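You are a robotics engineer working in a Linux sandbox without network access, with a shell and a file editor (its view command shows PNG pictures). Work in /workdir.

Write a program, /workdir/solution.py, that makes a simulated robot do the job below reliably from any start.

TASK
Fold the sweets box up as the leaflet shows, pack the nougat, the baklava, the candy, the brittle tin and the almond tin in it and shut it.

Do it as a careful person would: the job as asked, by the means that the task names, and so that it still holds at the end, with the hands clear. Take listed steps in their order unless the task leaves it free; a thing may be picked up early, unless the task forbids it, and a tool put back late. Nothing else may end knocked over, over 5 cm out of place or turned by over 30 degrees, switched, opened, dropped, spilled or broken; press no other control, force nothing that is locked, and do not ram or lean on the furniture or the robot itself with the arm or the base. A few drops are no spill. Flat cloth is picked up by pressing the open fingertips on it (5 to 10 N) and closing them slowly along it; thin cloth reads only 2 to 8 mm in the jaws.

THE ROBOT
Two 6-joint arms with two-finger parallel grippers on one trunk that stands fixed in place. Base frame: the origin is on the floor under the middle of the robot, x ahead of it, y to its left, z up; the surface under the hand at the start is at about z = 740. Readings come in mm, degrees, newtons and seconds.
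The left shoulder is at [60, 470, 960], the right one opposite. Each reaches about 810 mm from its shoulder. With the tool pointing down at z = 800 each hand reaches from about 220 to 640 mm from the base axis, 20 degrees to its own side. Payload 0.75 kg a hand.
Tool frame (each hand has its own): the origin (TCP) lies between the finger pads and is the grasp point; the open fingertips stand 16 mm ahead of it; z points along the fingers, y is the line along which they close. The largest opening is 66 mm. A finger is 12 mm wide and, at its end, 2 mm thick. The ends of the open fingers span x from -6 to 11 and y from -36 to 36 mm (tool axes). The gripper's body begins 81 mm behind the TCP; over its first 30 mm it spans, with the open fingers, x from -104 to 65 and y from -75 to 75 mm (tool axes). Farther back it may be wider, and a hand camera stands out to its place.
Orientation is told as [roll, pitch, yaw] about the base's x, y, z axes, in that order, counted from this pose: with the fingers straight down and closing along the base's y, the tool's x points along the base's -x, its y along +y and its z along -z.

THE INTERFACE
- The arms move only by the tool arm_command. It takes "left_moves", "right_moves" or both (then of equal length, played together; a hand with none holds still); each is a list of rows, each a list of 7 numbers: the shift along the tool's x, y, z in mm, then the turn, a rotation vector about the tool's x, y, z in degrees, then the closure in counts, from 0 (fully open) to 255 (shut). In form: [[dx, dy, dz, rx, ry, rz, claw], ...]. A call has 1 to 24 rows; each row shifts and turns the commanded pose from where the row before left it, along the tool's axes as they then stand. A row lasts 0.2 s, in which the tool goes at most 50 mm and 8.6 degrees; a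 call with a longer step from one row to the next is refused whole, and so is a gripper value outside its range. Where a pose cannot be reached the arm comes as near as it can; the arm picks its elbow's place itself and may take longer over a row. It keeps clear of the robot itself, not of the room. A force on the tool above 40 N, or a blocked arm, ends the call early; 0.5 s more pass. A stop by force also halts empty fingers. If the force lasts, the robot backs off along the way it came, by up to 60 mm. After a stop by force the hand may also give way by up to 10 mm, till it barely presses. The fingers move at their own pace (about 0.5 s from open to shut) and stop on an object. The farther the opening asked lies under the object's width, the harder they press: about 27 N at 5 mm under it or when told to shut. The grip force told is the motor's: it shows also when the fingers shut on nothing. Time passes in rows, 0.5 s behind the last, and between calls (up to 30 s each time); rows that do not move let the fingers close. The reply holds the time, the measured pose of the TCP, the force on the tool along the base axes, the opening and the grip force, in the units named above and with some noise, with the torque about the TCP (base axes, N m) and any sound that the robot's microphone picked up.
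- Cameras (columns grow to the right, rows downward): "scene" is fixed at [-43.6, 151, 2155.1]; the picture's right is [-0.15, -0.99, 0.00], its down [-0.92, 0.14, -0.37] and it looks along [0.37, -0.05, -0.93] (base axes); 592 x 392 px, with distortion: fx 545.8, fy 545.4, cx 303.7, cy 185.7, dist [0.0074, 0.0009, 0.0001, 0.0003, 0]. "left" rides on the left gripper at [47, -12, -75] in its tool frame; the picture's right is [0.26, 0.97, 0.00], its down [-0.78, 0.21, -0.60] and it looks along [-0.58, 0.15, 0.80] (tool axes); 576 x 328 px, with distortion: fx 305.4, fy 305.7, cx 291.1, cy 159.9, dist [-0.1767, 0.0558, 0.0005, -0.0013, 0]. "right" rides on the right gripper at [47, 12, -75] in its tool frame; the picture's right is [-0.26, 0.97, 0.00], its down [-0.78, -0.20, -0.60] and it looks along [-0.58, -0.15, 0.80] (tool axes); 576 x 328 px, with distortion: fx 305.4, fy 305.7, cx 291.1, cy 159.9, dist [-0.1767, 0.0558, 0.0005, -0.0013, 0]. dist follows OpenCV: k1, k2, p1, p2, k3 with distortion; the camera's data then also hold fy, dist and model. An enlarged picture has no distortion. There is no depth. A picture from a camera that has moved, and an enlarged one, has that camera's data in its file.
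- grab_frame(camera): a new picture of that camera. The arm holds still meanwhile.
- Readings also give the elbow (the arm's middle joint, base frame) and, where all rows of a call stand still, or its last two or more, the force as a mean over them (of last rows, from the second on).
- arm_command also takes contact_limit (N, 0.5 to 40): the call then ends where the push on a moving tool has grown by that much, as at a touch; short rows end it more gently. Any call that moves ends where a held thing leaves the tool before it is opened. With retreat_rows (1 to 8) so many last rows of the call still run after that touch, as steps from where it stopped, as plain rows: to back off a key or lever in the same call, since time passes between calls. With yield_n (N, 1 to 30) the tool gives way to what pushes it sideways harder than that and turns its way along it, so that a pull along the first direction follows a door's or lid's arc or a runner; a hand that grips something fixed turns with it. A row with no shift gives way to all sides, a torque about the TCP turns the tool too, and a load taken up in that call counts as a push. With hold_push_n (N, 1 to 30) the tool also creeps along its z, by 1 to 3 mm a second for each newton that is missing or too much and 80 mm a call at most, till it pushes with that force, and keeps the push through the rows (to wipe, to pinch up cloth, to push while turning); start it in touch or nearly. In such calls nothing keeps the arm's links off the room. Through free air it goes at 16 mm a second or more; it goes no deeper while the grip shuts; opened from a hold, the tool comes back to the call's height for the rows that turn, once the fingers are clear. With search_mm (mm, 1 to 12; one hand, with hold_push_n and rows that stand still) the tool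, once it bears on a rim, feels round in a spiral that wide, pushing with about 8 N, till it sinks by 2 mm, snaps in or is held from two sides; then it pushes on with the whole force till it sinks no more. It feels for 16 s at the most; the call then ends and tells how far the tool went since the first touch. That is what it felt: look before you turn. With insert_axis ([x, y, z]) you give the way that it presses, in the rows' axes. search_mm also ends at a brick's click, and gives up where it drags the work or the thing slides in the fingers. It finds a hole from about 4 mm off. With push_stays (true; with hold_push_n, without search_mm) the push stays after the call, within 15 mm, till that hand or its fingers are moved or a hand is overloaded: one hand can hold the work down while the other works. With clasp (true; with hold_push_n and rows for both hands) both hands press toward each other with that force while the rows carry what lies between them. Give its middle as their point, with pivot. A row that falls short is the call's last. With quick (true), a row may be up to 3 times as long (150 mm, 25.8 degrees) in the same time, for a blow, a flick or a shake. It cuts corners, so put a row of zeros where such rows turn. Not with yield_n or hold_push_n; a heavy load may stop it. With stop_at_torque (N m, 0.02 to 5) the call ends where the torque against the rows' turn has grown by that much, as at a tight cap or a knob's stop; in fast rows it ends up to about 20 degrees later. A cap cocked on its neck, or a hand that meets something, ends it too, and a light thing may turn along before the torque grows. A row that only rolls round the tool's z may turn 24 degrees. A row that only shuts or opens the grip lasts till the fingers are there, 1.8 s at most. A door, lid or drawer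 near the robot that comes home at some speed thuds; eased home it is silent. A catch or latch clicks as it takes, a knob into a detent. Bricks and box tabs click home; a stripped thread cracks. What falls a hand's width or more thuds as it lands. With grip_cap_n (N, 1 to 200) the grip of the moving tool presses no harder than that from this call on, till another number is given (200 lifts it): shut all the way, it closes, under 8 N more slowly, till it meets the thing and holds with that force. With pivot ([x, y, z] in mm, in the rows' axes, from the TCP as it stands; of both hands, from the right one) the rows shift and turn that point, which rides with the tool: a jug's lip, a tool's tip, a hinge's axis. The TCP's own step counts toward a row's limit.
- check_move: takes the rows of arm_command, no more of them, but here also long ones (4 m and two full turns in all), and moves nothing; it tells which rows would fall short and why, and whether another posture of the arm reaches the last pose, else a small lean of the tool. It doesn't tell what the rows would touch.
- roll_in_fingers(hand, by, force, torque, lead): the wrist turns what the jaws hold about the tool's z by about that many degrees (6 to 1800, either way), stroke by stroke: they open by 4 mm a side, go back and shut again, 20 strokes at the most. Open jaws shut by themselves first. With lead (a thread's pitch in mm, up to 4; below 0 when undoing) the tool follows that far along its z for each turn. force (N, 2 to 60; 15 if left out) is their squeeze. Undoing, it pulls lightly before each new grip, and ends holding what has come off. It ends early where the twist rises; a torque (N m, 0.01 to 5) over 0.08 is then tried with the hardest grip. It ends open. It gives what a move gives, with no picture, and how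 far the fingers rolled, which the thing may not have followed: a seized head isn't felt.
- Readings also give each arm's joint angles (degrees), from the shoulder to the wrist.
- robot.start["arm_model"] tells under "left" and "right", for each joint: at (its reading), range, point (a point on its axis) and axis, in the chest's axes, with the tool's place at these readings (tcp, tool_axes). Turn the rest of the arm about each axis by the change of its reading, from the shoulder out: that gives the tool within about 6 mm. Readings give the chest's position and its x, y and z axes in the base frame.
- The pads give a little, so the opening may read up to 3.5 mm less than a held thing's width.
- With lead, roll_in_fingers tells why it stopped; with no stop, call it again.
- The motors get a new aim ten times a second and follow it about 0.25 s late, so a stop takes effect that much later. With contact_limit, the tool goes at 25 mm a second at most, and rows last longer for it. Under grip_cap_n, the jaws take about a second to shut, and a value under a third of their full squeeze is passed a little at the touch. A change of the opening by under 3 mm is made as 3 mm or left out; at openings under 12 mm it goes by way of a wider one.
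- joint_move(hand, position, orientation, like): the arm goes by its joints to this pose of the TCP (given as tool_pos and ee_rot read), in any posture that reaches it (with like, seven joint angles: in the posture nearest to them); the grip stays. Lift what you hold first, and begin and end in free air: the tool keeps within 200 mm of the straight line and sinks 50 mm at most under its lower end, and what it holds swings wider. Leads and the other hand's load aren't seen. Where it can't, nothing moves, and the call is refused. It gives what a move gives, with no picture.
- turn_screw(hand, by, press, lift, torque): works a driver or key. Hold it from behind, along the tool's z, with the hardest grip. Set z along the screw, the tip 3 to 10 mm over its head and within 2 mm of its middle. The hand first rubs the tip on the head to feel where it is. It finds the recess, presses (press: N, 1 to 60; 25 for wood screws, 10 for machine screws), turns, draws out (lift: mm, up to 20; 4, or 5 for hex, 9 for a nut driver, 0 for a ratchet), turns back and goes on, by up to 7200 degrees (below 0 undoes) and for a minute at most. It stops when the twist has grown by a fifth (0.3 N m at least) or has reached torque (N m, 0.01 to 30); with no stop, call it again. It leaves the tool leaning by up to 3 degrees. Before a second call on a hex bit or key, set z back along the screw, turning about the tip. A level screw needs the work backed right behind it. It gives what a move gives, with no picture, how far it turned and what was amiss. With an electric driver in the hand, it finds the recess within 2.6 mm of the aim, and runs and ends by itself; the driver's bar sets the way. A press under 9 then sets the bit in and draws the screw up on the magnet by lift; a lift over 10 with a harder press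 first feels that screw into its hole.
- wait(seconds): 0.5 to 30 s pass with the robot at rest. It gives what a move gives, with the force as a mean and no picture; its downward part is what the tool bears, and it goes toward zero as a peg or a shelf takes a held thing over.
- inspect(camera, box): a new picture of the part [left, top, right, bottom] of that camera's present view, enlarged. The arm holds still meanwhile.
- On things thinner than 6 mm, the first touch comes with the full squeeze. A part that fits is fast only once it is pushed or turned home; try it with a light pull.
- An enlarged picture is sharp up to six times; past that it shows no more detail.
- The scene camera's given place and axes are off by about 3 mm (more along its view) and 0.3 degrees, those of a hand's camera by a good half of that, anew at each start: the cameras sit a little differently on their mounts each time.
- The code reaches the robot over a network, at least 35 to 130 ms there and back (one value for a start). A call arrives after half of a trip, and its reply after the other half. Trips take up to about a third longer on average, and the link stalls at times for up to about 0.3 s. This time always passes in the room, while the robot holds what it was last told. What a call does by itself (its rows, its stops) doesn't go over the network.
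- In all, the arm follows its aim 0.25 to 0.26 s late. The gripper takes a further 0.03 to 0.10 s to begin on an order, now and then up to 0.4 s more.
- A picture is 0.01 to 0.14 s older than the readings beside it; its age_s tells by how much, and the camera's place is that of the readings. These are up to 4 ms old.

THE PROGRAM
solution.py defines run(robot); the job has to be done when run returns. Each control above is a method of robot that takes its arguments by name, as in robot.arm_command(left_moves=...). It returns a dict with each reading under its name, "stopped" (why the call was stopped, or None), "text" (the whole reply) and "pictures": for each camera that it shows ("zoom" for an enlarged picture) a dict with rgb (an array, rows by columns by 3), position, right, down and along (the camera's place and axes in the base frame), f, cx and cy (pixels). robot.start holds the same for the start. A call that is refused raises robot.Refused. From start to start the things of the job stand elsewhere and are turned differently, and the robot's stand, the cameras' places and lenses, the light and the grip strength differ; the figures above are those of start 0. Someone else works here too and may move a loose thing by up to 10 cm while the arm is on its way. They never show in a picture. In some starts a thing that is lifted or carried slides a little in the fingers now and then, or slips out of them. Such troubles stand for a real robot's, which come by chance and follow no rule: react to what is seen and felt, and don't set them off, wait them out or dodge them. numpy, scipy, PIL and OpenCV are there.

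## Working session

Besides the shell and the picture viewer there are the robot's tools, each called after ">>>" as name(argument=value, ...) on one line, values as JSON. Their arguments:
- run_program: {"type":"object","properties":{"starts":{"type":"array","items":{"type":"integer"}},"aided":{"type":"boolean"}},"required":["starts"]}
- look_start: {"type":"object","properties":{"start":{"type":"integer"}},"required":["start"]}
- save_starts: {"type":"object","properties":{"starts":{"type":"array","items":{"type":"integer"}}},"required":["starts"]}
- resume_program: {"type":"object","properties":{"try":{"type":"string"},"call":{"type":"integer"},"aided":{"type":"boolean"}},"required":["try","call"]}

Start 0 reads:
clock: 0.0
left_tool_pos: [327.3, 133.6, 983.7]
left_ee_rot: [1.0, 0.8, -0.1]
left_contact_force: [-0.9, -0.4, 0.7]
left_torque: [0.0, -0.05, 0.02]
left_gripper_width: 66.1
left_finger_force: 0.1
left_joint angles: [51.5, 15.6, 0.0, 83.8, 0.1, 81.8, 51.3]
left_elbow: [146.0, 362.0, 1232.9]
right_tool_pos: [325.9, -136.8, 1034.2]
right_ee_rot: [-1.0, 0.7, 0.2]
right_contact_force: [-0.6, -0.2, -0.5]
right_torque: [-0.04, 0.02, 0.01]
right_gripper_width: 66.1
right_finger_force: 0.0
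right_joint angles: [51.4, 14.1, 0.0, 76.4, 0.0, 90.7, 51.2]
right_elbow: [142.1, -368.1, 1236.0]
chest position: [-0.0, 0.1, 960.1]
chest axes: [[1.0, 0.0, 0.0], [0.0, 1.0, 0.0], [0.0, 0.0, 1.0]]
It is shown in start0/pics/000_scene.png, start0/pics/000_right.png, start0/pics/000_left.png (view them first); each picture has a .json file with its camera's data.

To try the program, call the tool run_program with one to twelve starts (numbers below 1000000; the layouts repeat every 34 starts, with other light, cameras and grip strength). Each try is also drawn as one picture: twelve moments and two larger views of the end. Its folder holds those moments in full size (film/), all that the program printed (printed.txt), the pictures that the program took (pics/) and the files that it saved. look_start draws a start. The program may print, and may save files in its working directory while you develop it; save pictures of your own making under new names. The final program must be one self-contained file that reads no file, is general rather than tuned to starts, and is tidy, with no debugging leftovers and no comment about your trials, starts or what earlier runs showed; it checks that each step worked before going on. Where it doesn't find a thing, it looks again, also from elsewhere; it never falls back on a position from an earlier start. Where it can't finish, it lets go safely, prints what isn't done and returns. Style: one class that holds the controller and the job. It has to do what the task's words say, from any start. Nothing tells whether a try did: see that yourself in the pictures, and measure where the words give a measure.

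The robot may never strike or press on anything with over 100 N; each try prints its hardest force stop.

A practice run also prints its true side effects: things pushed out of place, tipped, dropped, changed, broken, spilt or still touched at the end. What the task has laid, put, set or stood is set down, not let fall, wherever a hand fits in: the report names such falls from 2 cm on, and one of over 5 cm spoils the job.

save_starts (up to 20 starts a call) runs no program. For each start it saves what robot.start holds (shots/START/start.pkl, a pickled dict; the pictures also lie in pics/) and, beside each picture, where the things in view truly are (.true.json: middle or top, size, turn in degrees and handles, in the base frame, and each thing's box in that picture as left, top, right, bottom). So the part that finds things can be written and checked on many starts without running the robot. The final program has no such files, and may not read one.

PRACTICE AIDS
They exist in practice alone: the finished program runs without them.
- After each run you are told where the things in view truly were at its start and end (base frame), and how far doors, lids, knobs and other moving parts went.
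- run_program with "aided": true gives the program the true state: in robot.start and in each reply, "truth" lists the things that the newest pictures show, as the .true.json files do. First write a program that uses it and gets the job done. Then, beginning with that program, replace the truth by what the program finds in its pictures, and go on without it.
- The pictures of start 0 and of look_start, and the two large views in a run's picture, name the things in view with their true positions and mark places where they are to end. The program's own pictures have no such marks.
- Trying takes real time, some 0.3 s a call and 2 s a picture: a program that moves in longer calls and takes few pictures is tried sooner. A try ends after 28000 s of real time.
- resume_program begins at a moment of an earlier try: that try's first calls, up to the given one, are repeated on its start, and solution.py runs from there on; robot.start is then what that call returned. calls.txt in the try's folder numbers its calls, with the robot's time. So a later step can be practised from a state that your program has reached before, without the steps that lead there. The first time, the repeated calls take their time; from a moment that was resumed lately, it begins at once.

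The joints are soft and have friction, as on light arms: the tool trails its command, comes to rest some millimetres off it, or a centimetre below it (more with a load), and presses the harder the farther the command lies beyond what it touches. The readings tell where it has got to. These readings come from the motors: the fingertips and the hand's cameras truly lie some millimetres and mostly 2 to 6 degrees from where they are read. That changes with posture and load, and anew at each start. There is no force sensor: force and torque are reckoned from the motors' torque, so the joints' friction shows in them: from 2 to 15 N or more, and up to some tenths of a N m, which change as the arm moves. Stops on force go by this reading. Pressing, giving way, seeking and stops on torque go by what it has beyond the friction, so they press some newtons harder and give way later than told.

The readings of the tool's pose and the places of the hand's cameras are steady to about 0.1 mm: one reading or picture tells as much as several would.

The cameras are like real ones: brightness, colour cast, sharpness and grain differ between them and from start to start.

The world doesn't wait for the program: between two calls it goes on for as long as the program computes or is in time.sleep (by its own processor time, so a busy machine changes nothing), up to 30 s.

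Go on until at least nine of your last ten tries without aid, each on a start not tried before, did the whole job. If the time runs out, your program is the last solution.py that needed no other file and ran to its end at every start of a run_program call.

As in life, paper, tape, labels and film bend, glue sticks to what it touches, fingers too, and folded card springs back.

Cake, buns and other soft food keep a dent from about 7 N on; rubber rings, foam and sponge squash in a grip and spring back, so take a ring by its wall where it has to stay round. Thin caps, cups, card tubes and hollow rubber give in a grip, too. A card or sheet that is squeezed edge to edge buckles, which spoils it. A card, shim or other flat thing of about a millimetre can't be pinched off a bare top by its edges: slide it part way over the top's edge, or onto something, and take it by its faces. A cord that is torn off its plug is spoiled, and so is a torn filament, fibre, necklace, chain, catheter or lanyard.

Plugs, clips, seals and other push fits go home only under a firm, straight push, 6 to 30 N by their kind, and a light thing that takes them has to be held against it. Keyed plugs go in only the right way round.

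```bash
cd /workdir; ls -laR . | head -50; cat start0/pics/*.json; nproc; free -g; python3 -V
```

```text
.:
total 16
drwxr-xr-x  4 agent agent 4096 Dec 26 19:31 .
drwxr-xr-x 22 root  root  4096 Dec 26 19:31 ..
drwxr-xr-x  2 agent agent 4096 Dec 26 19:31 pics
drwxr-xr-x  3 agent agent 4096 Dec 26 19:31 start0

./pics:
total 8
drwxr-xr-x 2 agent agent 4096 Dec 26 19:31 .
drwxr-xr-x 4 agent agent 4096 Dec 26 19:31 ..

./start0:
total 12
drwxr-xr-x 3 agent agent 4096 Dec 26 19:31 .
drwxr-xr-x 4 agent agent 4096 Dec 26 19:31 ..
drwxr-xr-x 2 agent agent 4096 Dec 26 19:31 pics

./start0/pics:
total 924
drwxr-xr-x 2 agent agent   4096 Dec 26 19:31 .
drwxr-xr-x 3 agent agent   4096 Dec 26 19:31 ..
-rw-r--r-- 1 agent agent    274 Jan  1  1970 000_left.json
-rw-r--r-- 1 agent agent 288803 Jan  1  1970 000_left.png
-rw-r--r-- 1 agent agent    278 Jan  1  1970 000_right.json
-rw-r--r-- 1 agent agent 292535 Jan  1  1970 000_right.png
-rw-r--r-- 1 agent agent    273 Jan  1  1970 000_scene.json
-rw-r--r-- 1 agent agent 336762 Jan  1  1970 000_scene.png
{"position": [281.7, 119.1, 1059.8], "right": [-0.2534, 0.9672, 0.0192], "down": [0.785, 0.1941, 0.5882], "along": [0.5652, 0.1642, -0.8084], "f": 305.4, "cx": 291.1, "cy": 159.9, "fy": 305.7, "dist": [-0.1767, 0.0558, 0.0005, -0.0013, 0], "model": "radial", "age_s": 0.029}{"position": [279.1, -122.9, 1109.6], "right": [0.2524, 0.9673, -0.0217], "down": [0.7845, -0.1914, 0.5898], "along": [0.5664, -0.1659, -0.8073], "f": 305.4, "cx": 291.1, "cy": 159.9, "fy": 305.7, "dist": [-0.1767, 0.0558, 0.0005, -0.0013, 0], "model": "radial", "age_s": 0.054}{"position": [-43.6, 151.0, 2155.1], "right": [-0.1478, -0.989, 0.0], "down": [-0.9189, 0.1373, -0.3699], "along": [0.3659, -0.0547, -0.9291], "f": 545.8, "cx": 303.7, "cy": 185.7, "fy": 545.4,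 "dist": [0.0074, 0.0009, 0.0001, 0.0003, 0], "model": "radial", "age_s": 0.054}2
               total        used        free      shared  buff/cache   available
Mem:               3           0           3           0           0           3
Swap:              0           0           0
Python 3.13.15
```

View /workdir/start0/pics/000_scene.png

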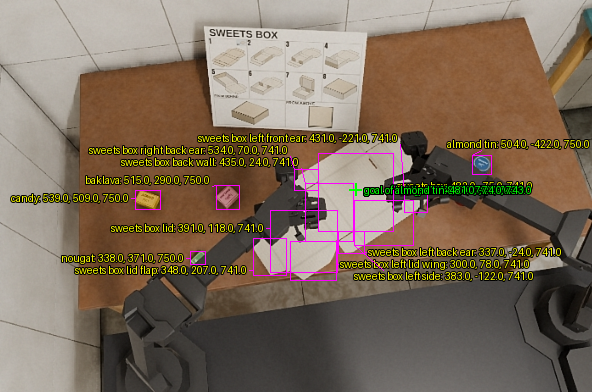

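View /workdir/start0/pics/000_left.png

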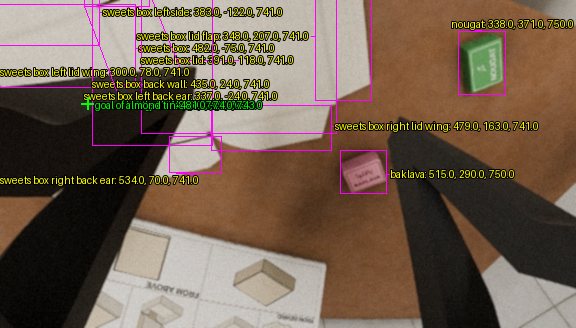

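View /workdir/start0/pics/000_right.png

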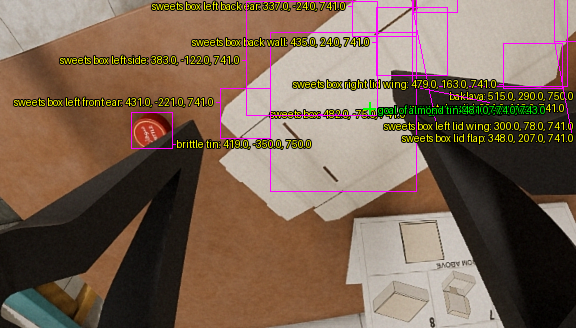

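>>> save_starts(starts=[0,1,2,3,4,5,6,7,8,9,10,11,12,13,14,15,16,17,18,19])

```text
shots/0: start.pkl, pics/000_scene.true.json, pics/000_right.true.json, pics/000_left.true.json
shots/1: start.pkl, pics/000_scene.true.json, pics/000_right.true.json, pics/000_left.true.json
shots/2: start.pkl, pics/000_scene.true.json, pics/000_right.true.json, pics/000_left.true.json
shots/3: start.pkl, pics/000_scene.true.json, pics/000_right.true.json, pics/000_left.true.json
shots/4: start.pkl, pics/000_scene.true.json, pics/000_right.true.json, pics/000_left.true.json
shots/5: start.pkl, pics/000_scene.true.json, pics/000_right.true.json, pics/000_left.true.json
shots/6: start.pkl, pics/000_scene.true.json, pics/000_right.true.json, pics/000_left.true.json
shots/7: start.pkl, pics/000_scene.true.json, pics/000_right.true.json, pics/000_left.true.json
shots/8: start.pkl, pics/000_scene.true.json, pics/000_right.true.json, pics/000_left.true.json
shots/9: start.pkl, pics/000_scene.true.json, pics/000_right.true.json, pics/000_left.true.json
shots/10: start.pkl, pics/000_scene.true.json, pics/000_right.true.json, pics/000_left.true.json
shots/11: start.pkl, pics/000_scene.true.json, pics/000_right.true.json, pics/000_left.true.json
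shots/12: start.pkl, pics/000_scene.true.json, pics/000_right.true.json, pics/000_left.true.json
shots/13: start.pkl, pics/000_scene.true.json, pics/000_right.true.json, pics/000_left.true.json
shots/14: start.pkl, pics/000_scene.true.json, pics/000_right.true.json, pics/000_left.true.json
shots/15: start.pkl, pics/000_scene.true.json, pics/000_right.true.json, pics/000_left.true.json
shots/16: start.pkl, pics/000_scene.true.json, pics/000_right.true.json, pics/000_left.true.json
shots/17: start.pkl, pics/000_scene.true.json, pics/000_right.true.json, pics/000_left.true.json
shots/18: start.pkl, pics/000_scene.true.json, pics/000_right.true.json, pics/000_left.true.json
shots/19: start.pkl, pics/000_scene.true.json, pics/000_right.true.json, pics/000_left.true.json
```

>>> look_start(start=1)

```text
clock: 0.0
left_tool_pos: [318.7, 153.9, 1051.1]
left_ee_rot: [0.9, 0.7, -0.2]
left_contact_force: [-0.8, -0.2, -0.2]
left_torque: [-0.02, 0.02, -0.02]
left_gripper_width: 65.9
left_finger_force: 0.1
left_joint angles: [50.7, 10.4, 0.0, 78.4, 0.0, 92.5, 50.5]
left_elbow: [131.2, 382.9, 1244.1]
right_tool_pos: [329.6, -126.7, 1006.7]
right_ee_rot: [-1.0, 0.8, 0.2]
right_contact_force: [-0.1, -0.4, -0.8]
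right_torque: [0.0, 0.02, -0.02]
right_gripper_width: 65.9
right_finger_force: 0.1
right_joint angles: [51.9, 16.4, 0.0, 78.3, 0.0, 86.6, 51.6]
right_elbow: [148.0, -359.1, 1231.0]
chest position: [0.0, -0.1, 960.0]
chest axes: [[1.0, 0.0, 0.0], [0.0, 1.0, 0.0], [0.0, 0.0, 1.0]]
pictures: runs/002_start1/pics/000_scene.png, runs/002_start1/pics/000_right.png, runs/002_start1/pics/000_left.png
```

```bash
cd /workdir; cat shots/0/pics/000_scene.true.json; echo; ls shots/0/pics; python3 -c "
import pickle
d=pickle.load(open('shots/0/start.pkl','rb'))
for k,v in d.items():
    if k=='pictures':
        for c,p in v.items():
            print(c,{a:(b if a!='rgb' else b.shape) for a,b in p.items()})
    else: print(k,v)
"; pip list 2>/dev/null
```

```text
{"time_s": 0.0, "things": [{"name": "sweets box", "centre": [482.0, -75.0, 741.0], "size": [168.0, 168.0, 3.0], "yaw": 25.0, "tilt": 0, "foot_top_z": [740.0, 743.0], "box": [318, 153, 393, 231]}, {"name": "nougat", "centre": [338.0, 371.0, 750.0], "size": [55.0, 40.0, 20.0], "yaw": -142.0, "tilt": 0, "foot_top_z": [740.0, 760.0], "box": [190, 251, 205, 264]}, {"name": "sweets box inside", "top": [481.0, -74.0, 743.0], "size": [141.0, 131.0], "yaw": 25.0}, {"name": "baklava", "centre": [515.0, 290.0, 750.0], "size": [50.0, 42.0, 21.0], "yaw": 128.0, "tilt": 0, "foot_top_z": [740.0, 761.0], "box": [216, 185, 239, 209]}, {"name": "candy", "centre": [539.0, 509.0, 750.0], "size": [56.0, 36.0, 20.0], "yaw": 62.0, "tilt": 0, "foot_top_z": [740.0, 760.0], "box": [135, 190, 160, 209]}, {"name": "brittle tin", "centre": [419.0, -350.0, 750.0], "size": [50.0, 50.0, 20.0], "yaw": 176.0, "tilt": 0, "foot_top_z": [740.0, 760.0]}, {"name": "almond tin", "centre": [504.0, -422.0, 750.0], "size": [50.0, 50.0, 20.0], "yaw": 51.0, "tilt": 0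, "foot_top_z": [740.0, 760.0], "box": [472, 155, 491, 174]}, {"name": "sweets box lid", "centre": [391.0, 118.0, 741.0], "moves": "turns", "axis": [0.9, 0.43, 0.0], "pivot": [425.0, 46.0, 741.0], "now": 0.0, "shut_open": [90.0, 0.0], "box": [270, 210, 337, 272]}, {"name": "sweets box left lid wing", "centre": [300.0, 78.0, 741.0], "handles": [[282.0, 82.0, 741.0]], "moves": "turns", "axis": [-0.43, 0.9, 0.0], "pivot": [319.0, 84.0, 741.0], "now": 0.0, "shut_open": [90.0, 0.0], "box": [290, 241, 336, 280]}, {"name": "sweets box lid flap", "centre": [348.0, 207.0, 741.0], "handles": [[343.0, 220.0, 741.0]], "moves": "turns", "axis": [0.9, 0.43, 0.0], "pivot": [357.0, 189.0, 741.0], "now": 0.0, "shut_open": [90.0, 0.0], "box": [253, 238, 286, 275]}, {"name": "sweets box right lid wing", "centre": [479.0, 163.0, 741.0], "handles": [[487.0, 179.0, 741.0]], "moves": "turns", "axis": [0.43, -0.9, 0.0], "pivot": [463.0, 152.0, 741.0], "now": 0.0, "shut_open": [90.0, 0.0]}, {"name": "sweets box back wall", "centre": [435.0, 24.0, 741.0], "moves": "turns", "axis": [0.9, 0.43, 0.0], "pivot": [446.0, 1.0, 741.0], "now": -0.0, "shut_open": [90.0, 0.0], "box": [305, 183, 353, 241]}, {"name": "sweets box left back ear", "centre": [337.0, -24.0, 741.0], "handles": [[337.0, 0.0, 741.0]], "moves": "turns", "axis": [0.9, 0.43, 0.0], "pivot": [348.0, -49.0, 741.0], "now": 0.0, "shut_open": [90.0, 0.0], "box": [338, 231, 364, 253]}, {"name": "sweets box left side", "centre": [383.0, -122.0, 741.0], "moves": "turns", "axis": [-0.43, 0.9, 0.0], "pivot": [406.0, -111.0, 741.0], "now": 0.0, "shut_open": [90.0, 0.0], "box": [354, 200, 413, 245]}, {"name": "sweets box right back ear", "centre": [534.0, 70.0, 741.0], "handles": [[521.0, 87.0, 741.0]], "moves": "turns", "axis": [0.9, 0.43, 0.0], "pivot":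 [547.0, 45.0, 741.0], "now": 0.0, "shut_open": [90.0, 0.0], "box": [294, 169, 318, 190]}, {"name": "sweets box left front ear", "centre": [431.0, -221.0, 741.0], "handles": [[449.0, -238.0, 741.0]], "moves": "turns", "axis": [-0.9, -0.43, 0.0], "pivot": [417.0, -195.0, 741.0], "now": -0.0, "shut_open": [90.0, 0.0], "box": [404, 192, 427, 212]}]}
000_left.json
000_left.png
000_left.true.json
000_right.json
000_right.png
000_right.true.json
000_scene.json
000_scene.png
000_scene.true.json
stopped None
text clock: 0.0
left_tool_pos: [327.3, 133.6, 983.7]
left_ee_rot: [1.0, 0.8, -0.1]
left_contact_force: [-0.9, -0.4, 0.7]
left_torque: [0.0, -0.05, 0.02]
left_gripper_width: 66.1
left_finger_force: 0.1
left_joint angles: [51.5, 15.6, 0.0, 83.8, 0.1, 81.8, 51.3]
left_elbow: [146.0, 362.0, 1232.9]
right_tool_pos: [325.9, -136.8, 1034.2]
right_ee_rot: [-1.0, 0.7, 0.2]
right_contact_force: [-0.6, -0.2, -0.5]
right_torque: [-0.04, 0.02, 0.01]
right_gripper_width: 66.1
right_finger_force: 0.0
right_joint angles: [51.4, 14.1, 0.0, 76.4, 0.0, 90.7, 51.2]
right_elbow: [142.1, -368.1, 1236.0]
chest position: [-0.0, 0.1, 960.1]
chest axes: [[1.0, 0.0, 0.0], [0.0, 1.0, 0.0], [0.0, 0.0, 1.0]]
clock 0.0
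left_tool_pos [327.3, 133.6, 983.7]
left_ee_rot [1.0, 0.8, -0.1]
left_contact_force [-0.9, -0.4, 0.7]
left_torque [0.0, -0.05, 0.02]
left_gripper_width 66.1
left_finger_force 0.1
left_joint angles [51.5, 15.6, 0.0, 83.8, 0.1, 81.8, 51.3]
left_elbow [146.0, 362.0, 1232.9]
right_tool_pos [325.9, -136.8, 1034.2]
right_ee_rot [-1.0, 0.7, 0.2]
right_contact_force [-0.6, -0.2, -0.5]
right_torque [-0.04, 0.02, 0.01]
right_gripper_width 66.1
right_finger_force 0.0
right_joint angles [51.4, 14.1, 0.0, 76.4, 0.0, 90.7, 51.2]
right_elbow [142.1, -368.1, 1236.0]
chest position [-0.0, 0.1, 960.1]
chest axes [[1.0, 0.0, 0.0], [0.0, 1.0, 0.0], [0.0, 0.0, 1.0]]
scene {'position': array([ -43.6,  151. , 2155.1]), 'right': array([-0.1478, -0.989 ,  0.    ]), 'down': array([-0.9189,  0.1373, -0.3699]), 'along': array([ 0.3659, -0.0547, -0.9291]), 'f': 545.8, 'cx': 303.7, 'cy': 185.7, 'fy': 545.4, 'dist': array([0.0074, 0.0009, 0.0001, 0.0003, 0.    ]), 'model': 'radial', 'age_s': 0.054, 'rgb': (392, 592, 3)}
right {'position': array([ 279.1, -122.9, 1109.6]), 'right': array([ 0.2524,  0.9673, -0.0217]), 'down': array([ 0.7845, -0.1914,  0.5898]), 'along': array([ 0.5664, -0.1659, -0.8073]), 'f': 305.4, 'cx': 291.1, 'cy': 159.9, 'fy': 305.7, 'dist': array([-0.1767,  0.0558,  0.0005, -0.0013,  0.    ]), 'model': 'radial', 'age_s': 0.054, 'rgb': (328, 576, 3)}
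left {'position': array([ 281.7,  119.1, 1059.8]), 'right': array([-0.2534,  0.9672,  0.0192]), 'down': array([0.785 , 0.1941, 0.5882]), 'along': array([ 0.5652,  0.1642, -0.8084]), 'f': 305.4, 'cx': 291.1, 'cy': 159.9, 'fy': 305.7, 'dist': array([-0.1767,  0.0558,  0.0005, -0.0013,  0.    ]), 'model': 'radial', 'age_s': 0.029, 'rgb': (328, 576, 3)}
arm_model {'left': {'at': [51.51, 15.64, 0.0, 83.82, 0.06, 81.8, 51.32], 'range': [[-175.0, 175.0], [-104.0, 70.0], [0.0, 0.0], [2.0, 178.0], [-175.0, 175.0], [-105.0, 126.0], [-175.0, 175.0]], 'point': [[60.0, 470.0, -48.0], [60.0, 470.0, 0.0], [60.0, 470.0, 0.0], [146.0, 361.8, 272.8], [268.8, 207.4, 239.9], [330.2, 130.2, 223.5], [328.7, 131.9, 118.8]], 'axis': [[0.0, 0.0, -1.0], [0.7827, 0.6224, 0.0], [0.0, 0.0, 0.0], [0.7827, 0.6224, 0.0], [-0.6139, 0.7721, 0.1645], [0.7826, 0.6225, -0.001], [0.0145, -0.0166, 0.9998]], 'slides': [False, False, False, False, False, False, False], 'tcp': [327.4, 133.5, 23.8], 'tool_axes': [[-0.9999, 0.0022, 0.0137], [0.0024, 0.9999, 0.0166], [-0.0137, 0.0166, -0.9998]]}, 'right': {'at': [51.44, 14.08, 0.0, 76.43, -0.04, 90.74, 51.16], 'range': [[-175.0, 175.0], [-104.0, 70.0], [0.0, 0.0], [2.0, 178.0], [-175.0, 175.0], [-105.0, 126.0], [-175.0, 175.0]], 'point': [[60.0, -470.0, -48.1], [60.0, -470.0, 0.0], [60.0, -470.0, 0.0], [141.5, -367.7, 276.5], [266.2, -211.4, 274.7], [328.5, -133.2, 273.8], [327.1, -135.0, 169.1]], 'axis': [[0.0, 0.0, 1.0], [-0.782, 0.6233, 0.0], [0.0, 0.0, 0.0], [-0.782, 0.6233, 0.0], [0.6233, 0.7819, -0.009], [-0.782, 0.6233, -0.0006], [-0.0132, -0.0175, -0.9998]], 'slides': [False, False, False, False, False, False, False], 'tcp': [325.9, -136.7, 74.1], 'tool_axes': [[-0.9999, -0.004, 0.0125], [-0.0042, 0.9998, -0.0175], [-0.0124, -0.0175, -0.9998]]}}
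```

```bash
cd /workdir; python3 -c "
from PIL import Image
ims=[Image.open(f'shots/{i}/pics/000_scene.png') for i in range(12)]
W,H=ims[0].size
o=Image.new('RGB',(W*3,H*4))
for i,m in enumerate(ims): o.paste(m,((i%3)*W,(i//3)*H))
o.save('pics/m.png')
"
```

```text
(no output)
```

View /workdir/pics/m.png

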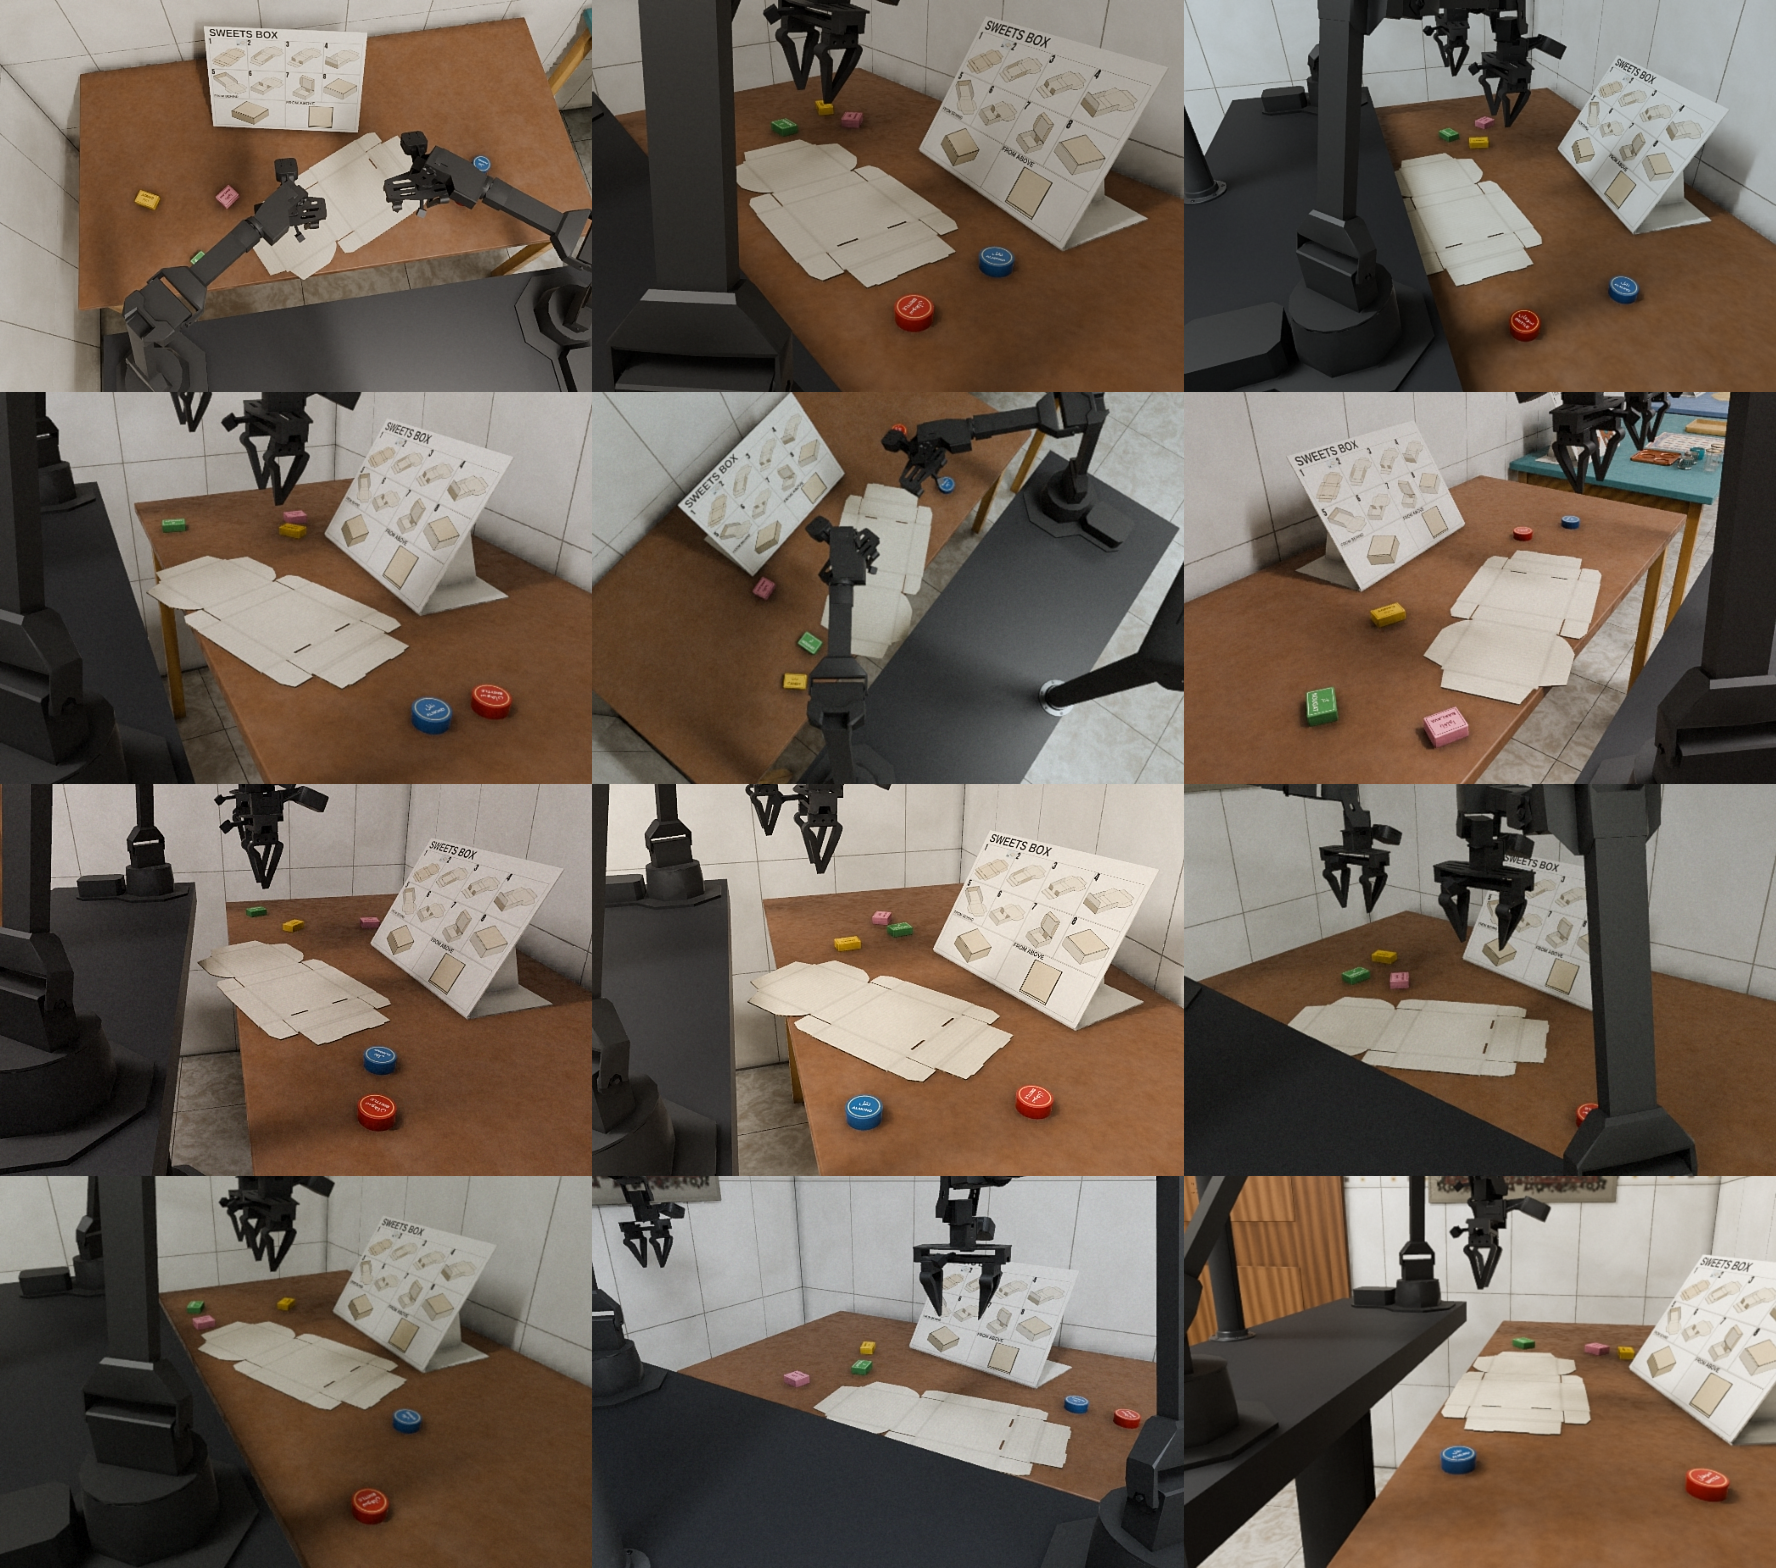

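```bash
cd /workdir; cat > solution.py <<'E'
def run(robot):
    print(robot.start.get('truth'))
    r=robot.inspect(camera='scene', box=[200,20,372,140])
    r=robot.inspect(camera='scene', box=[205,35,290,100])
    r=robot.inspect(camera='scene', box=[280,35,365,100])
    print(r['text'])
    print(r.keys())
    print({k:v for k,v in r['pictures']['zoom'].items() if k!='rgb'}, r['pictures']['zoom']['rgb'].shape)
E
python3 - <<'E'
import json,glob
for i in range(20):
    T={}
    for c in ['scene','left','right']:
        for t in json.load(open(f'shots/{i}/pics/000_{c}.true.json'))['things']:
            T[t['name']]=t
    b=T['sweets box']
    print(i,b['centre'],b['size'],b['yaw'],[ (n[:3],T[n]['centre'][:2],T[n]['size']) for n in ['nougat','baklava','candy','brittle tin','almond tin'] if n in T])
E
```

```text
0 [482.0, -75.0, 741.0] [168.0, 168.0, 3.0] 25.0 [('nou', [338.0, 371.0], [55.0, 40.0, 20.0]), ('bak', [515.0, 290.0], [50.0, 42.0, 21.0]), ('can', [539.0, 509.0], [56.0, 36.0, 20.0]), ('bri', [419.0, -350.0], [50.0, 50.0, 20.0]), ('alm', [504.0, -422.0], [50.0, 50.0, 20.0])]
1 [428.0, -40.0, 741.0] [168.0, 168.0, 3.0] -3.0 [('nou', [507.0, 357.0], [55.0, 40.0, 20.0]), ('bak', [657.0, 304.0], [50.0, 42.0, 21.0]), ('can', [648.0, 418.0], [56.0, 36.0, 20.0]), ('bri', [354.0, -309.0], [50.0, 50.0, 20.0]), ('alm', [518.0, -294.0], [50.0, 50.0, 20.0])]
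2 [303.0, -140.0, 741.0] [168.0, 168.0, 3.0] 3.0 [('nou', [383.0, 300.0], [55.0, 40.0, 20.0]), ('bak', [519.0, 355.0], [50.0, 42.0, 21.0]), ('can', [454.0, 217.0], [56.0, 36.0, 20.0]), ('bri', [315.0, -461.0], [50.0, 50.0, 20.0]), ('alm', [511.0, -445.0], [50.0, 50.0, 20.0])]
3 [423.0, -103.0, 741.0] [168.0, 168.0, 3.0] 21.0 [('nou', [331.0, 434.0], [55.0, 40.0, 20.0]), ('bak', [628.0, 374.0], [50.0, 42.0, 21.0]), ('can', [586.0, 287.0], [56.0, 36.0, 20.0]), ('bri', [580.0, -418.0], [50.0, 50.0, 20.0]), ('alm', [492.0, -411.0], [50.0, 50.0, 20.0])]
4 [414.0, -98.0, 741.0] [168.0, 168.0, 3.0] 27.0 [('nou', [386.0, 256.0], [55.0, 40.0, 20.0]), ('bak', [591.0, 215.0], [50.0, 42.0, 21.0]), ('can', [352.0, 359.0], [56.0, 36.0, 20.0]), ('bri', [602.0, -431.0], [50.0, 50.0, 20.0]), ('alm', [373.0, -366.0], [50.0, 50.0, 20.0])]
5 [478.0, 0.0, 741.0] [168.0, 168.0, 3.0] 15.0 [('nou', [563.0, 474.0], [55.0, 40.0, 20.0]), ('bak', [387.0, 409.0], [50.0, 42.0, 21.0]), ('can', [654.0, 238.0], [56.0, 36.0, 20.0]), ('bri', [634.0, -243.0], [50.0, 50.0, 20.0]), ('alm', [565.0, -384.0], [50.0, 50.0, 20.0])]
6 [399.0, -68.0, 741.0] [168.0, 168.0, 3.0] 21.0 [('nou', [361.0, 519.0], [55.0, 40.0, 20.0]), ('bak', [676.0, 336.0], [50.0, 42.0, 21.0]), ('can', [454.0, 353.0], [56.0, 36.0, 20.0]), ('bri', [434.0, -457.0], [50.0, 50.0, 20.0]), ('alm', [477.0, -344.0], [50.0, 50.0, 20.0])]
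7 [457.0, -113.0, 741.0] [168.0, 168.0, 3.0] 36.0 [('nou', [585.0, 304.0], [55.0, 40.0, 20.0]), ('bak', [565.0, 401.0], [50.0, 42.0, 21.0]), ('can', [440.0, 248.0], [56.0, 36.0, 20.0]), ('bri', [571.0, -394.0], [50.0, 50.0, 20.0]), ('alm', [340.0, -349.0], [50.0, 50.0, 20.0])]
8 [441.0, 46.0, 741.0] [168.0, 168.0, 3.0] 28.0 [('nou', [506.0, 397.0], [55.0, 40.0, 20.0]), ('bak', [548.0, 292.0], [50.0, 42.0, 21.0]), ('can', [632.0, 431.0], [56.0, 36.0, 20.0]), ('bri', [363.0, -302.0], [50.0, 50.0, 20.0]), ('alm', [349.0, -422.0], [50.0, 50.0, 20.0])]
9 [458.0, -49.0, 741.0] [168.0, 168.0, 3.0] 24.0 [('nou', [297.0, 427.0], [55.0, 40.0, 20.0]), ('bak', [289.0, 294.0], [50.0, 42.0, 21.0]), ('can', [552.0, 343.0], [56.0, 36.0, 20.0]), ('bri', [332.0, -477.0], [50.0, 50.0, 20.0]), ('alm', [504.0, -327.0], [50.0, 50.0, 20.0])]
10 [433.0, -131.0, 741.0] [168.0, 168.0, 3.0] 6.0 [('nou', [568.0, 225.0], [55.0, 40.0, 20.0]), ('bak', [422.0, 321.0], [50.0, 42.0, 21.0]), ('can', [704.0, 298.0], [56.0, 36.0, 20.0]), ('bri', [615.0, -404.0], [50.0, 50.0, 20.0]), ('alm', [630.0, -302.0], [50.0, 50.0, 20.0])]
11 [406.0, 5.0, 741.0] [168.0, 168.0, 3.0] 2.0 [('nou', [379.0, 410.0], [55.0, 40.0, 20.0]), ('bak', [578.0, 377.0], [50.0, 42.0, 21.0]), ('can', [650.0, 348.0], [56.0, 36.0, 20.0]), ('bri', [679.0, -324.0], [50.0, 50.0, 20.0]), ('alm', [353.0, -310.0], [50.0, 50.0, 20.0])]
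12 [352.0, -75.0, 741.0] [168.0, 168.0, 3.0] 7.0 [('nou', [471.0, 313.0], [55.0, 40.0, 20.0]), ('bak', [548.0, 388.0], [50.0, 42.0, 21.0]), ('can', [339.0, 408.0], [56.0, 36.0, 20.0]), ('bri', [543.0, -276.0], [50.0, 50.0, 20.0]), ('alm', [243.0, -345.0], [50.0, 50.0, 20.0])]
13 [439.0, -18.0, 741.0] [168.0, 168.0, 3.0] 34.0 [('nou', [393.0, 342.0], [55.0, 40.0, 20.0]), ('bak', [500.0, 255.0], [50.0, 42.0, 21.0]), ('can', [601.0, 288.0], [56.0, 36.0, 20.0]), ('bri', [344.0, -522.0], [50.0, 50.0, 20.0]), ('alm', [459.0, -278.0], [50.0, 50.0, 20.0])]
14 [405.0, 50.0, 741.0] [168.0, 168.0, 3.0] 173.0 [('nou', [522.0, 362.0], [55.0, 40.0, 20.0]), ('bak', [693.0, 388.0], [50.0, 42.0, 21.0]), ('can', [303.0, 342.0], [56.0, 36.0, 20.0]), ('bri', [460.0, -336.0], [50.0, 50.0, 20.0]), ('alm', [566.0, -322.0], [50.0, 50.0, 20.0])]
15 [330.0, 66.0, 741.0] [168.0, 168.0, 3.0] -176.0 [('nou', [249.0, 535.0], [55.0, 40.0, 20.0]), ('bak', [474.0, 350.0], [50.0, 42.0, 21.0]), ('can', [452.0, 498.0], [56.0, 36.0, 20.0]), ('bri', [483.0, -276.0], [50.0, 50.0, 20.0]), ('alm', [250.0, -345.0], [50.0, 50.0, 20.0])]
16 [445.0, -47.0, 741.0] [168.0, 168.0, 3.0] 26.0 [('nou', [504.0, 413.0], [55.0, 40.0, 20.0]), ('bak', [351.0, 318.0], [50.0, 42.0, 21.0]), ('can', [603.0, 394.0], [56.0, 36.0, 20.0]), ('bri', [501.0, -433.0], [50.0, 50.0, 20.0]), ('alm', [469.0, -340.0], [50.0, 50.0, 20.0])]
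17 [511.0, -26.0, 742.0] [168.0, 168.0, 3.0] 3.0 [('nou', [480.0, 487.0], [55.0, 40.0, 20.0]), ('bak', [309.0, 462.0], [50.0, 42.0, 21.0]), ('can', [551.0, 417.0], [56.0, 36.0, 20.0]), ('bri', [384.0, -314.0], [50.0, 50.0, 20.0]), ('alm', [539.0, -287.0], [50.0, 50.0, 20.0])]
18 [324.0, 38.0, 741.0] [168.0, 168.0, 3.0] 141.0 [('nou', [288.0, 317.0], [55.0, 40.0, 20.0]), ('bak', [639.0, 360.0], [50.0, 42.0, 21.0]), ('can', [442.0, 332.0], [56.0, 36.0, 20.0]), ('bri', [257.0, -348.0], [50.0, 50.0, 20.0]), ('alm', [534.0, -456.0], [50.0, 50.0, 20.0])]
19 [368.0, -128.0, 741.0] [168.0, 168.0, 3.0] -158.0 [('nou', [285.0, 368.0], [55.0, 40.0, 20.0]), ('bak', [395.0, 248.0], [50.0, 42.0, 21.0]), ('can', [433.0, 388.0], [56.0, 36.0, 20.0]), ('bri', [322.0, -467.0], [50.0, 50.0, 20.0]), ('alm', [353.0, -561.0], [50.0, 50.0, 20.0])]
```

>>> run_program(starts=[0], aided=true)

```text
start 0: the program ran to its end; ended at 0 s after 3 calls; force stops 0; side effects: none; picture: runs/003_start0/film.png
truly, at the start (base frame, mm): sweets box middle [482.0, -75.0, 741.0], turned 25.0 degrees; nougat middle [338.0, 371.0, 750.0], turned -142.0 degrees; sweets box inside top [481.0, -74.0, 743.0], turned 25.0 degrees; baklava middle [515.0, 290.0, 750.0], turned 128.0 degrees; candy middle [539.0, 509.0, 750.0], turned 62.0 degrees; brittle tin middle [419.0, -350.0, 750.0], turned 176.0 degrees; almond tin middle [504.0, -422.0, 750.0], turned 51.0 degrees; sweets box lid middle [391.0, 118.0, 741.0], turned to 0.0 degrees (shut 90.0, open 0.0); sweets box left lid wing middle [300.0, 78.0, 741.0], turned to 0.0 degrees (shut 90.0, open 0.0); sweets box lid flap middle [348.0, 207.0, 741.0], turned to 0.0 degrees (shut 90.0, open 0.0); sweets box right lid wing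 middle [479.0, 163.0, 741.0], turned to 0.0 degrees (shut 90.0, open 0.0); sweets box back wall middle [435.0, 24.0, 741.0], turned to -0.0 degrees (shut 90.0, open 0.0); sweets box left back ear middle [337.0, -24.0, 741.0], turned to 0.0 degrees (shut 90.0, open 0.0); sweets box left side middle [383.0, -122.0, 741.0], turned to 0.0 degrees (shut 90.0, open 0.0); sweets box right back ear middle [534.0, 70.0, 741.0], turned to 0.0 degrees (shut 90.0, open 0.0); sweets box left front ear middle [431.0, -221.0, 741.0], turned to -0.0 degrees (shut 90.0, open 0.0)
truly, at the end (base frame, mm): sweets box middle [482.0, -75.0, 741.0], turned 25.0 degrees; nougat middle [338.0, 371.0, 750.0], turned -142.0 degrees; sweets box inside top [481.0, -74.0, 743.0], turned 25.0 degrees; baklava middle [515.0, 290.0, 750.0], turned 128.0 degrees; candy middle [539.0, 509.0, 750.0], turned 62.0 degrees; brittle tin middle [419.0, -350.0, 750.0], turned 176.0 degrees; almond tin middle [504.0, -422.0, 750.0], turned 51.0 degrees; sweets box lid middle [391.0, 118.0, 741.0], turned to 0.0 degrees (shut 90.0, open 0.0); sweets box left lid wing middle [300.0, 78.0, 741.0], turned to 0.0 degrees (shut 90.0, open 0.0); sweets box lid flap middle [348.0, 207.0, 741.0], turned to 0.0 degrees (shut 90.0, open 0.0); sweets box right lid wing middle [479.0, 163.0, 741.0], turned to 0.0 degrees (shut 90.0, open 0.0); sweets box back wall middle [435.0, 24.0, 741.0], turned to -0.0 degrees (shut 90.0, open 0.0); sweets box left back ear middle [337.0, -24.0, 741.0], turned to 0.0 degrees (shut 90.0, open 0.0); sweets box left side middle [383.0, -122.0, 741.0], turned to 0.0 degrees (shut 90.0, open 0.0); sweets box right back ear middle [534.0, 70.0, 741.0], turned to 0.0 degrees (shut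 90.0, open 0.0); sweets box left front ear middle [431.0, -221.0, 741.0], turned to -0.0 degrees (shut 90.0, open 0.0)
truly, parts that move: sweets box lid turns from 90 (shut) to 0 (open) degrees: 0 at the start, 0 to 0 on the way, 0 at the end; sweets box left lid wing turns from 90 (shut) to 0 (open) degrees: 0 at the start, 0 to 0 on the way, 0 at the end; sweets box lid flap turns from 90 (shut) to 0 (open) degrees: 0 at the start, 0 to 0 on the way, 0 at the end; sweets box right lid wing turns from 90 (shut) to 0 (open) degrees: 0 at the start, 0 to 0 on the way, 0 at the end; sweets box back wall turns from 90 (shut) to 0 (open) degrees: -0 at the start, -0 to -0 on the way, -0 at the end; sweets box left back ear turns from 90 (shut) to 0 (open) degrees: 0 at the start, 0 to 0 on the way, 0 at the end; sweets box left side turns from 90 (shut) to 0 (open) degrees: 0 at the start, 0 to 0 on the way, 0 at the end; sweets box right back ear turns from 90 (shut) to 0 (open) degrees: 0 at the start, 0 to 0 on the way, 0 at the end
0, -350.0, 750.0], 'size': [50.0, 50.0, 20.0], 'yaw': 176.0, 'tilt': 0, 'foot_top_z': [740.0, 760.0]}, {'name': 'almond tin', 'centre': [504.0, -422.0, 750.0], 'size': [50.0, 50.0, 20.0], 'yaw': 51.0, 'tilt': 0, 'foot_top_z': [740.0, 760.0]}, {'name': 'sweets box lid', 'centre': [391.0, 118.0, 741.0], 'moves': 'turns', 'axis': [0.9, 0.43, 0.0], 'pivot': [425.0, 46.0, 741.0], 'now': 0.0, 'shut_open': [90.0, 0.0]}, {'name': 'sweets box left lid wing', 'centre': [300.0, 78.0, 741.0], 'handles': [[282.0, 82.0, 741.0]], 'moves': 'turns', 'axis': [-0.43, 0.9, 0.0], 'pivot': [319.0, 84.0, 741.0], 'now': 0.0, 'shut_open': [90.0, 0.0]}, {'name': 'sweets box lid flap', 'centre': [348.0, 207.0, 741.0], 'handles': [[343.0, 220.0, 741.0]], 'moves': 'turns',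 'axis': [0.9, 0.43, 0.0], 'pivot': [357.0, 189.0, 741.0], 'now': 0.0, 'shut_open': [90.0, 0.0]}, {'name': 'sweets box right lid wing', 'centre': [479.0, 163.0, 741.0], 'handles': [[487.0, 179.0, 741.0]], 'moves': 'turns', 'axis': [0.43, -0.9, 0.0], 'pivot': [463.0, 152.0, 741.0], 'now': 0.0, 'shut_open': [90.0, 0.0]}, {'name': 'sweets box back wall', 'centre': [435.0, 24.0, 741.0], 'moves': 'turns', 'axis': [0.9, 0.43, 0.0], 'pivot': [446.0, 1.0, 741.0], 'now': -0.0, 'shut_open': [90.0, 0.0]}, {'name': 'sweets box left back ear', 'centre': [337.0, -24.0, 741.0], 'handles': [[337.0, 0.0, 741.0]], 'moves': 'turns', 'axis': [0.9, 0.43, 0.0], 'pivot': [348.0, -49.0, 741.0], 'now': 0.0, 'shut_open': [90.0, 0.0]}, {'name': 'sweets box left side', 'centre': [383.0, -122.0, 741.0], 'moves': 'turns', 'axis': [-0.43, 0.9, 0.0], 'pivot': [406.0, -111.0, 741.0], 'now': 0.0, 'shut_open': [90.0, 0.0]}, {'name': 'sweets box right back ear', 'centre': [534.0, 70.0, 741.0], 'handles': [[521.0, 87.0, 741.0]], 'moves': 'turns', 'axis': [0.9, 0.43, 0.0], 'pivot': [547.0, 45.0, 741.0], 'now': 0.0, 'shut_open': [90.0, 0.0]}, {'name': 'sweets box left front ear', 'centre': [431.0, -221.0, 741.0], 'handles': [[449.0, -238.0, 741.0]], 'moves': 'turns', 'axis': [-0.9, -0.43, 0.0], 'pivot': [417.0, -195.0, 741.0], 'now': -0.0, 'shut_open': [90.0, 0.0]}]
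6.04 times; it has an f, cx and cy of its own
dict_keys(['stopped', 'text', '6.04 times; it has an f, cx and cy of its own', 'truth', 'pictures'])
{'position': array([ -43.6,  151. , 2155.1]), 'right': array([-0.1478, -0.989 ,  0.    ]), 'down': array([-0.9189,  0.1373, -0.3699]), 'along': array([ 0.3659, -0.0547, -0.9291]), 'f': 3298.8, 'cx': 182.3, 'cy': 910.8, 'age_s': 0.096} (393, 592, 3)
```

```bash
cd /workdir; ls -R runs/003_start0; cat runs/003_start0/calls.txt
```

```text
runs/003_start0:
calls.txt
film
film.png
pics
printed.txt
solution.py

runs/003_start0/film:
00_0s.png
01_0s.png
02_0s.png
03_0s.png
04_0s.png
05_0s.png
06_0s.png
07_0s.png
08_0s.png
09_0s.png
10_0s.png
11_0s.png

runs/003_start0/pics:
000_left.json
000_left.png
000_right.json
000_right.png
000_scene.json
000_scene.png
001_zoom.json
001_zoom.png
002_zoom.json
002_zoom.png
003_zoom.json
003_zoom.png
1 0.2 s inspect
2 0.2 s inspect
3 0.3 s inspect
```

```bash
cd /workdir; python3 -c "
from PIL import Image
import glob
ims=[Image.open(f) for f in sorted(glob.glob('runs/003_start0/pics/*zoom*.png'))]
print([m.size for m in ims])
o=Image.new('RGB',(1800,1300))
o.paste(ims[0].resize((ims[0].width*3//2,ims[0].height*3//2),Image.LANCZOS),(0,0))
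o.paste(ims[1].resize((ims[1].width*3//2,ims[1].height*3//2),Image.LANCZOS),(0,640))
o.paste(ims[2].resize((ims[2].width*3//2,ims[2].height*3//2),Image.LANCZOS),(900,640))
o.save('pics/m.png')
"
```

```text
[(592, 393), (592, 393), (592, 393)]
```

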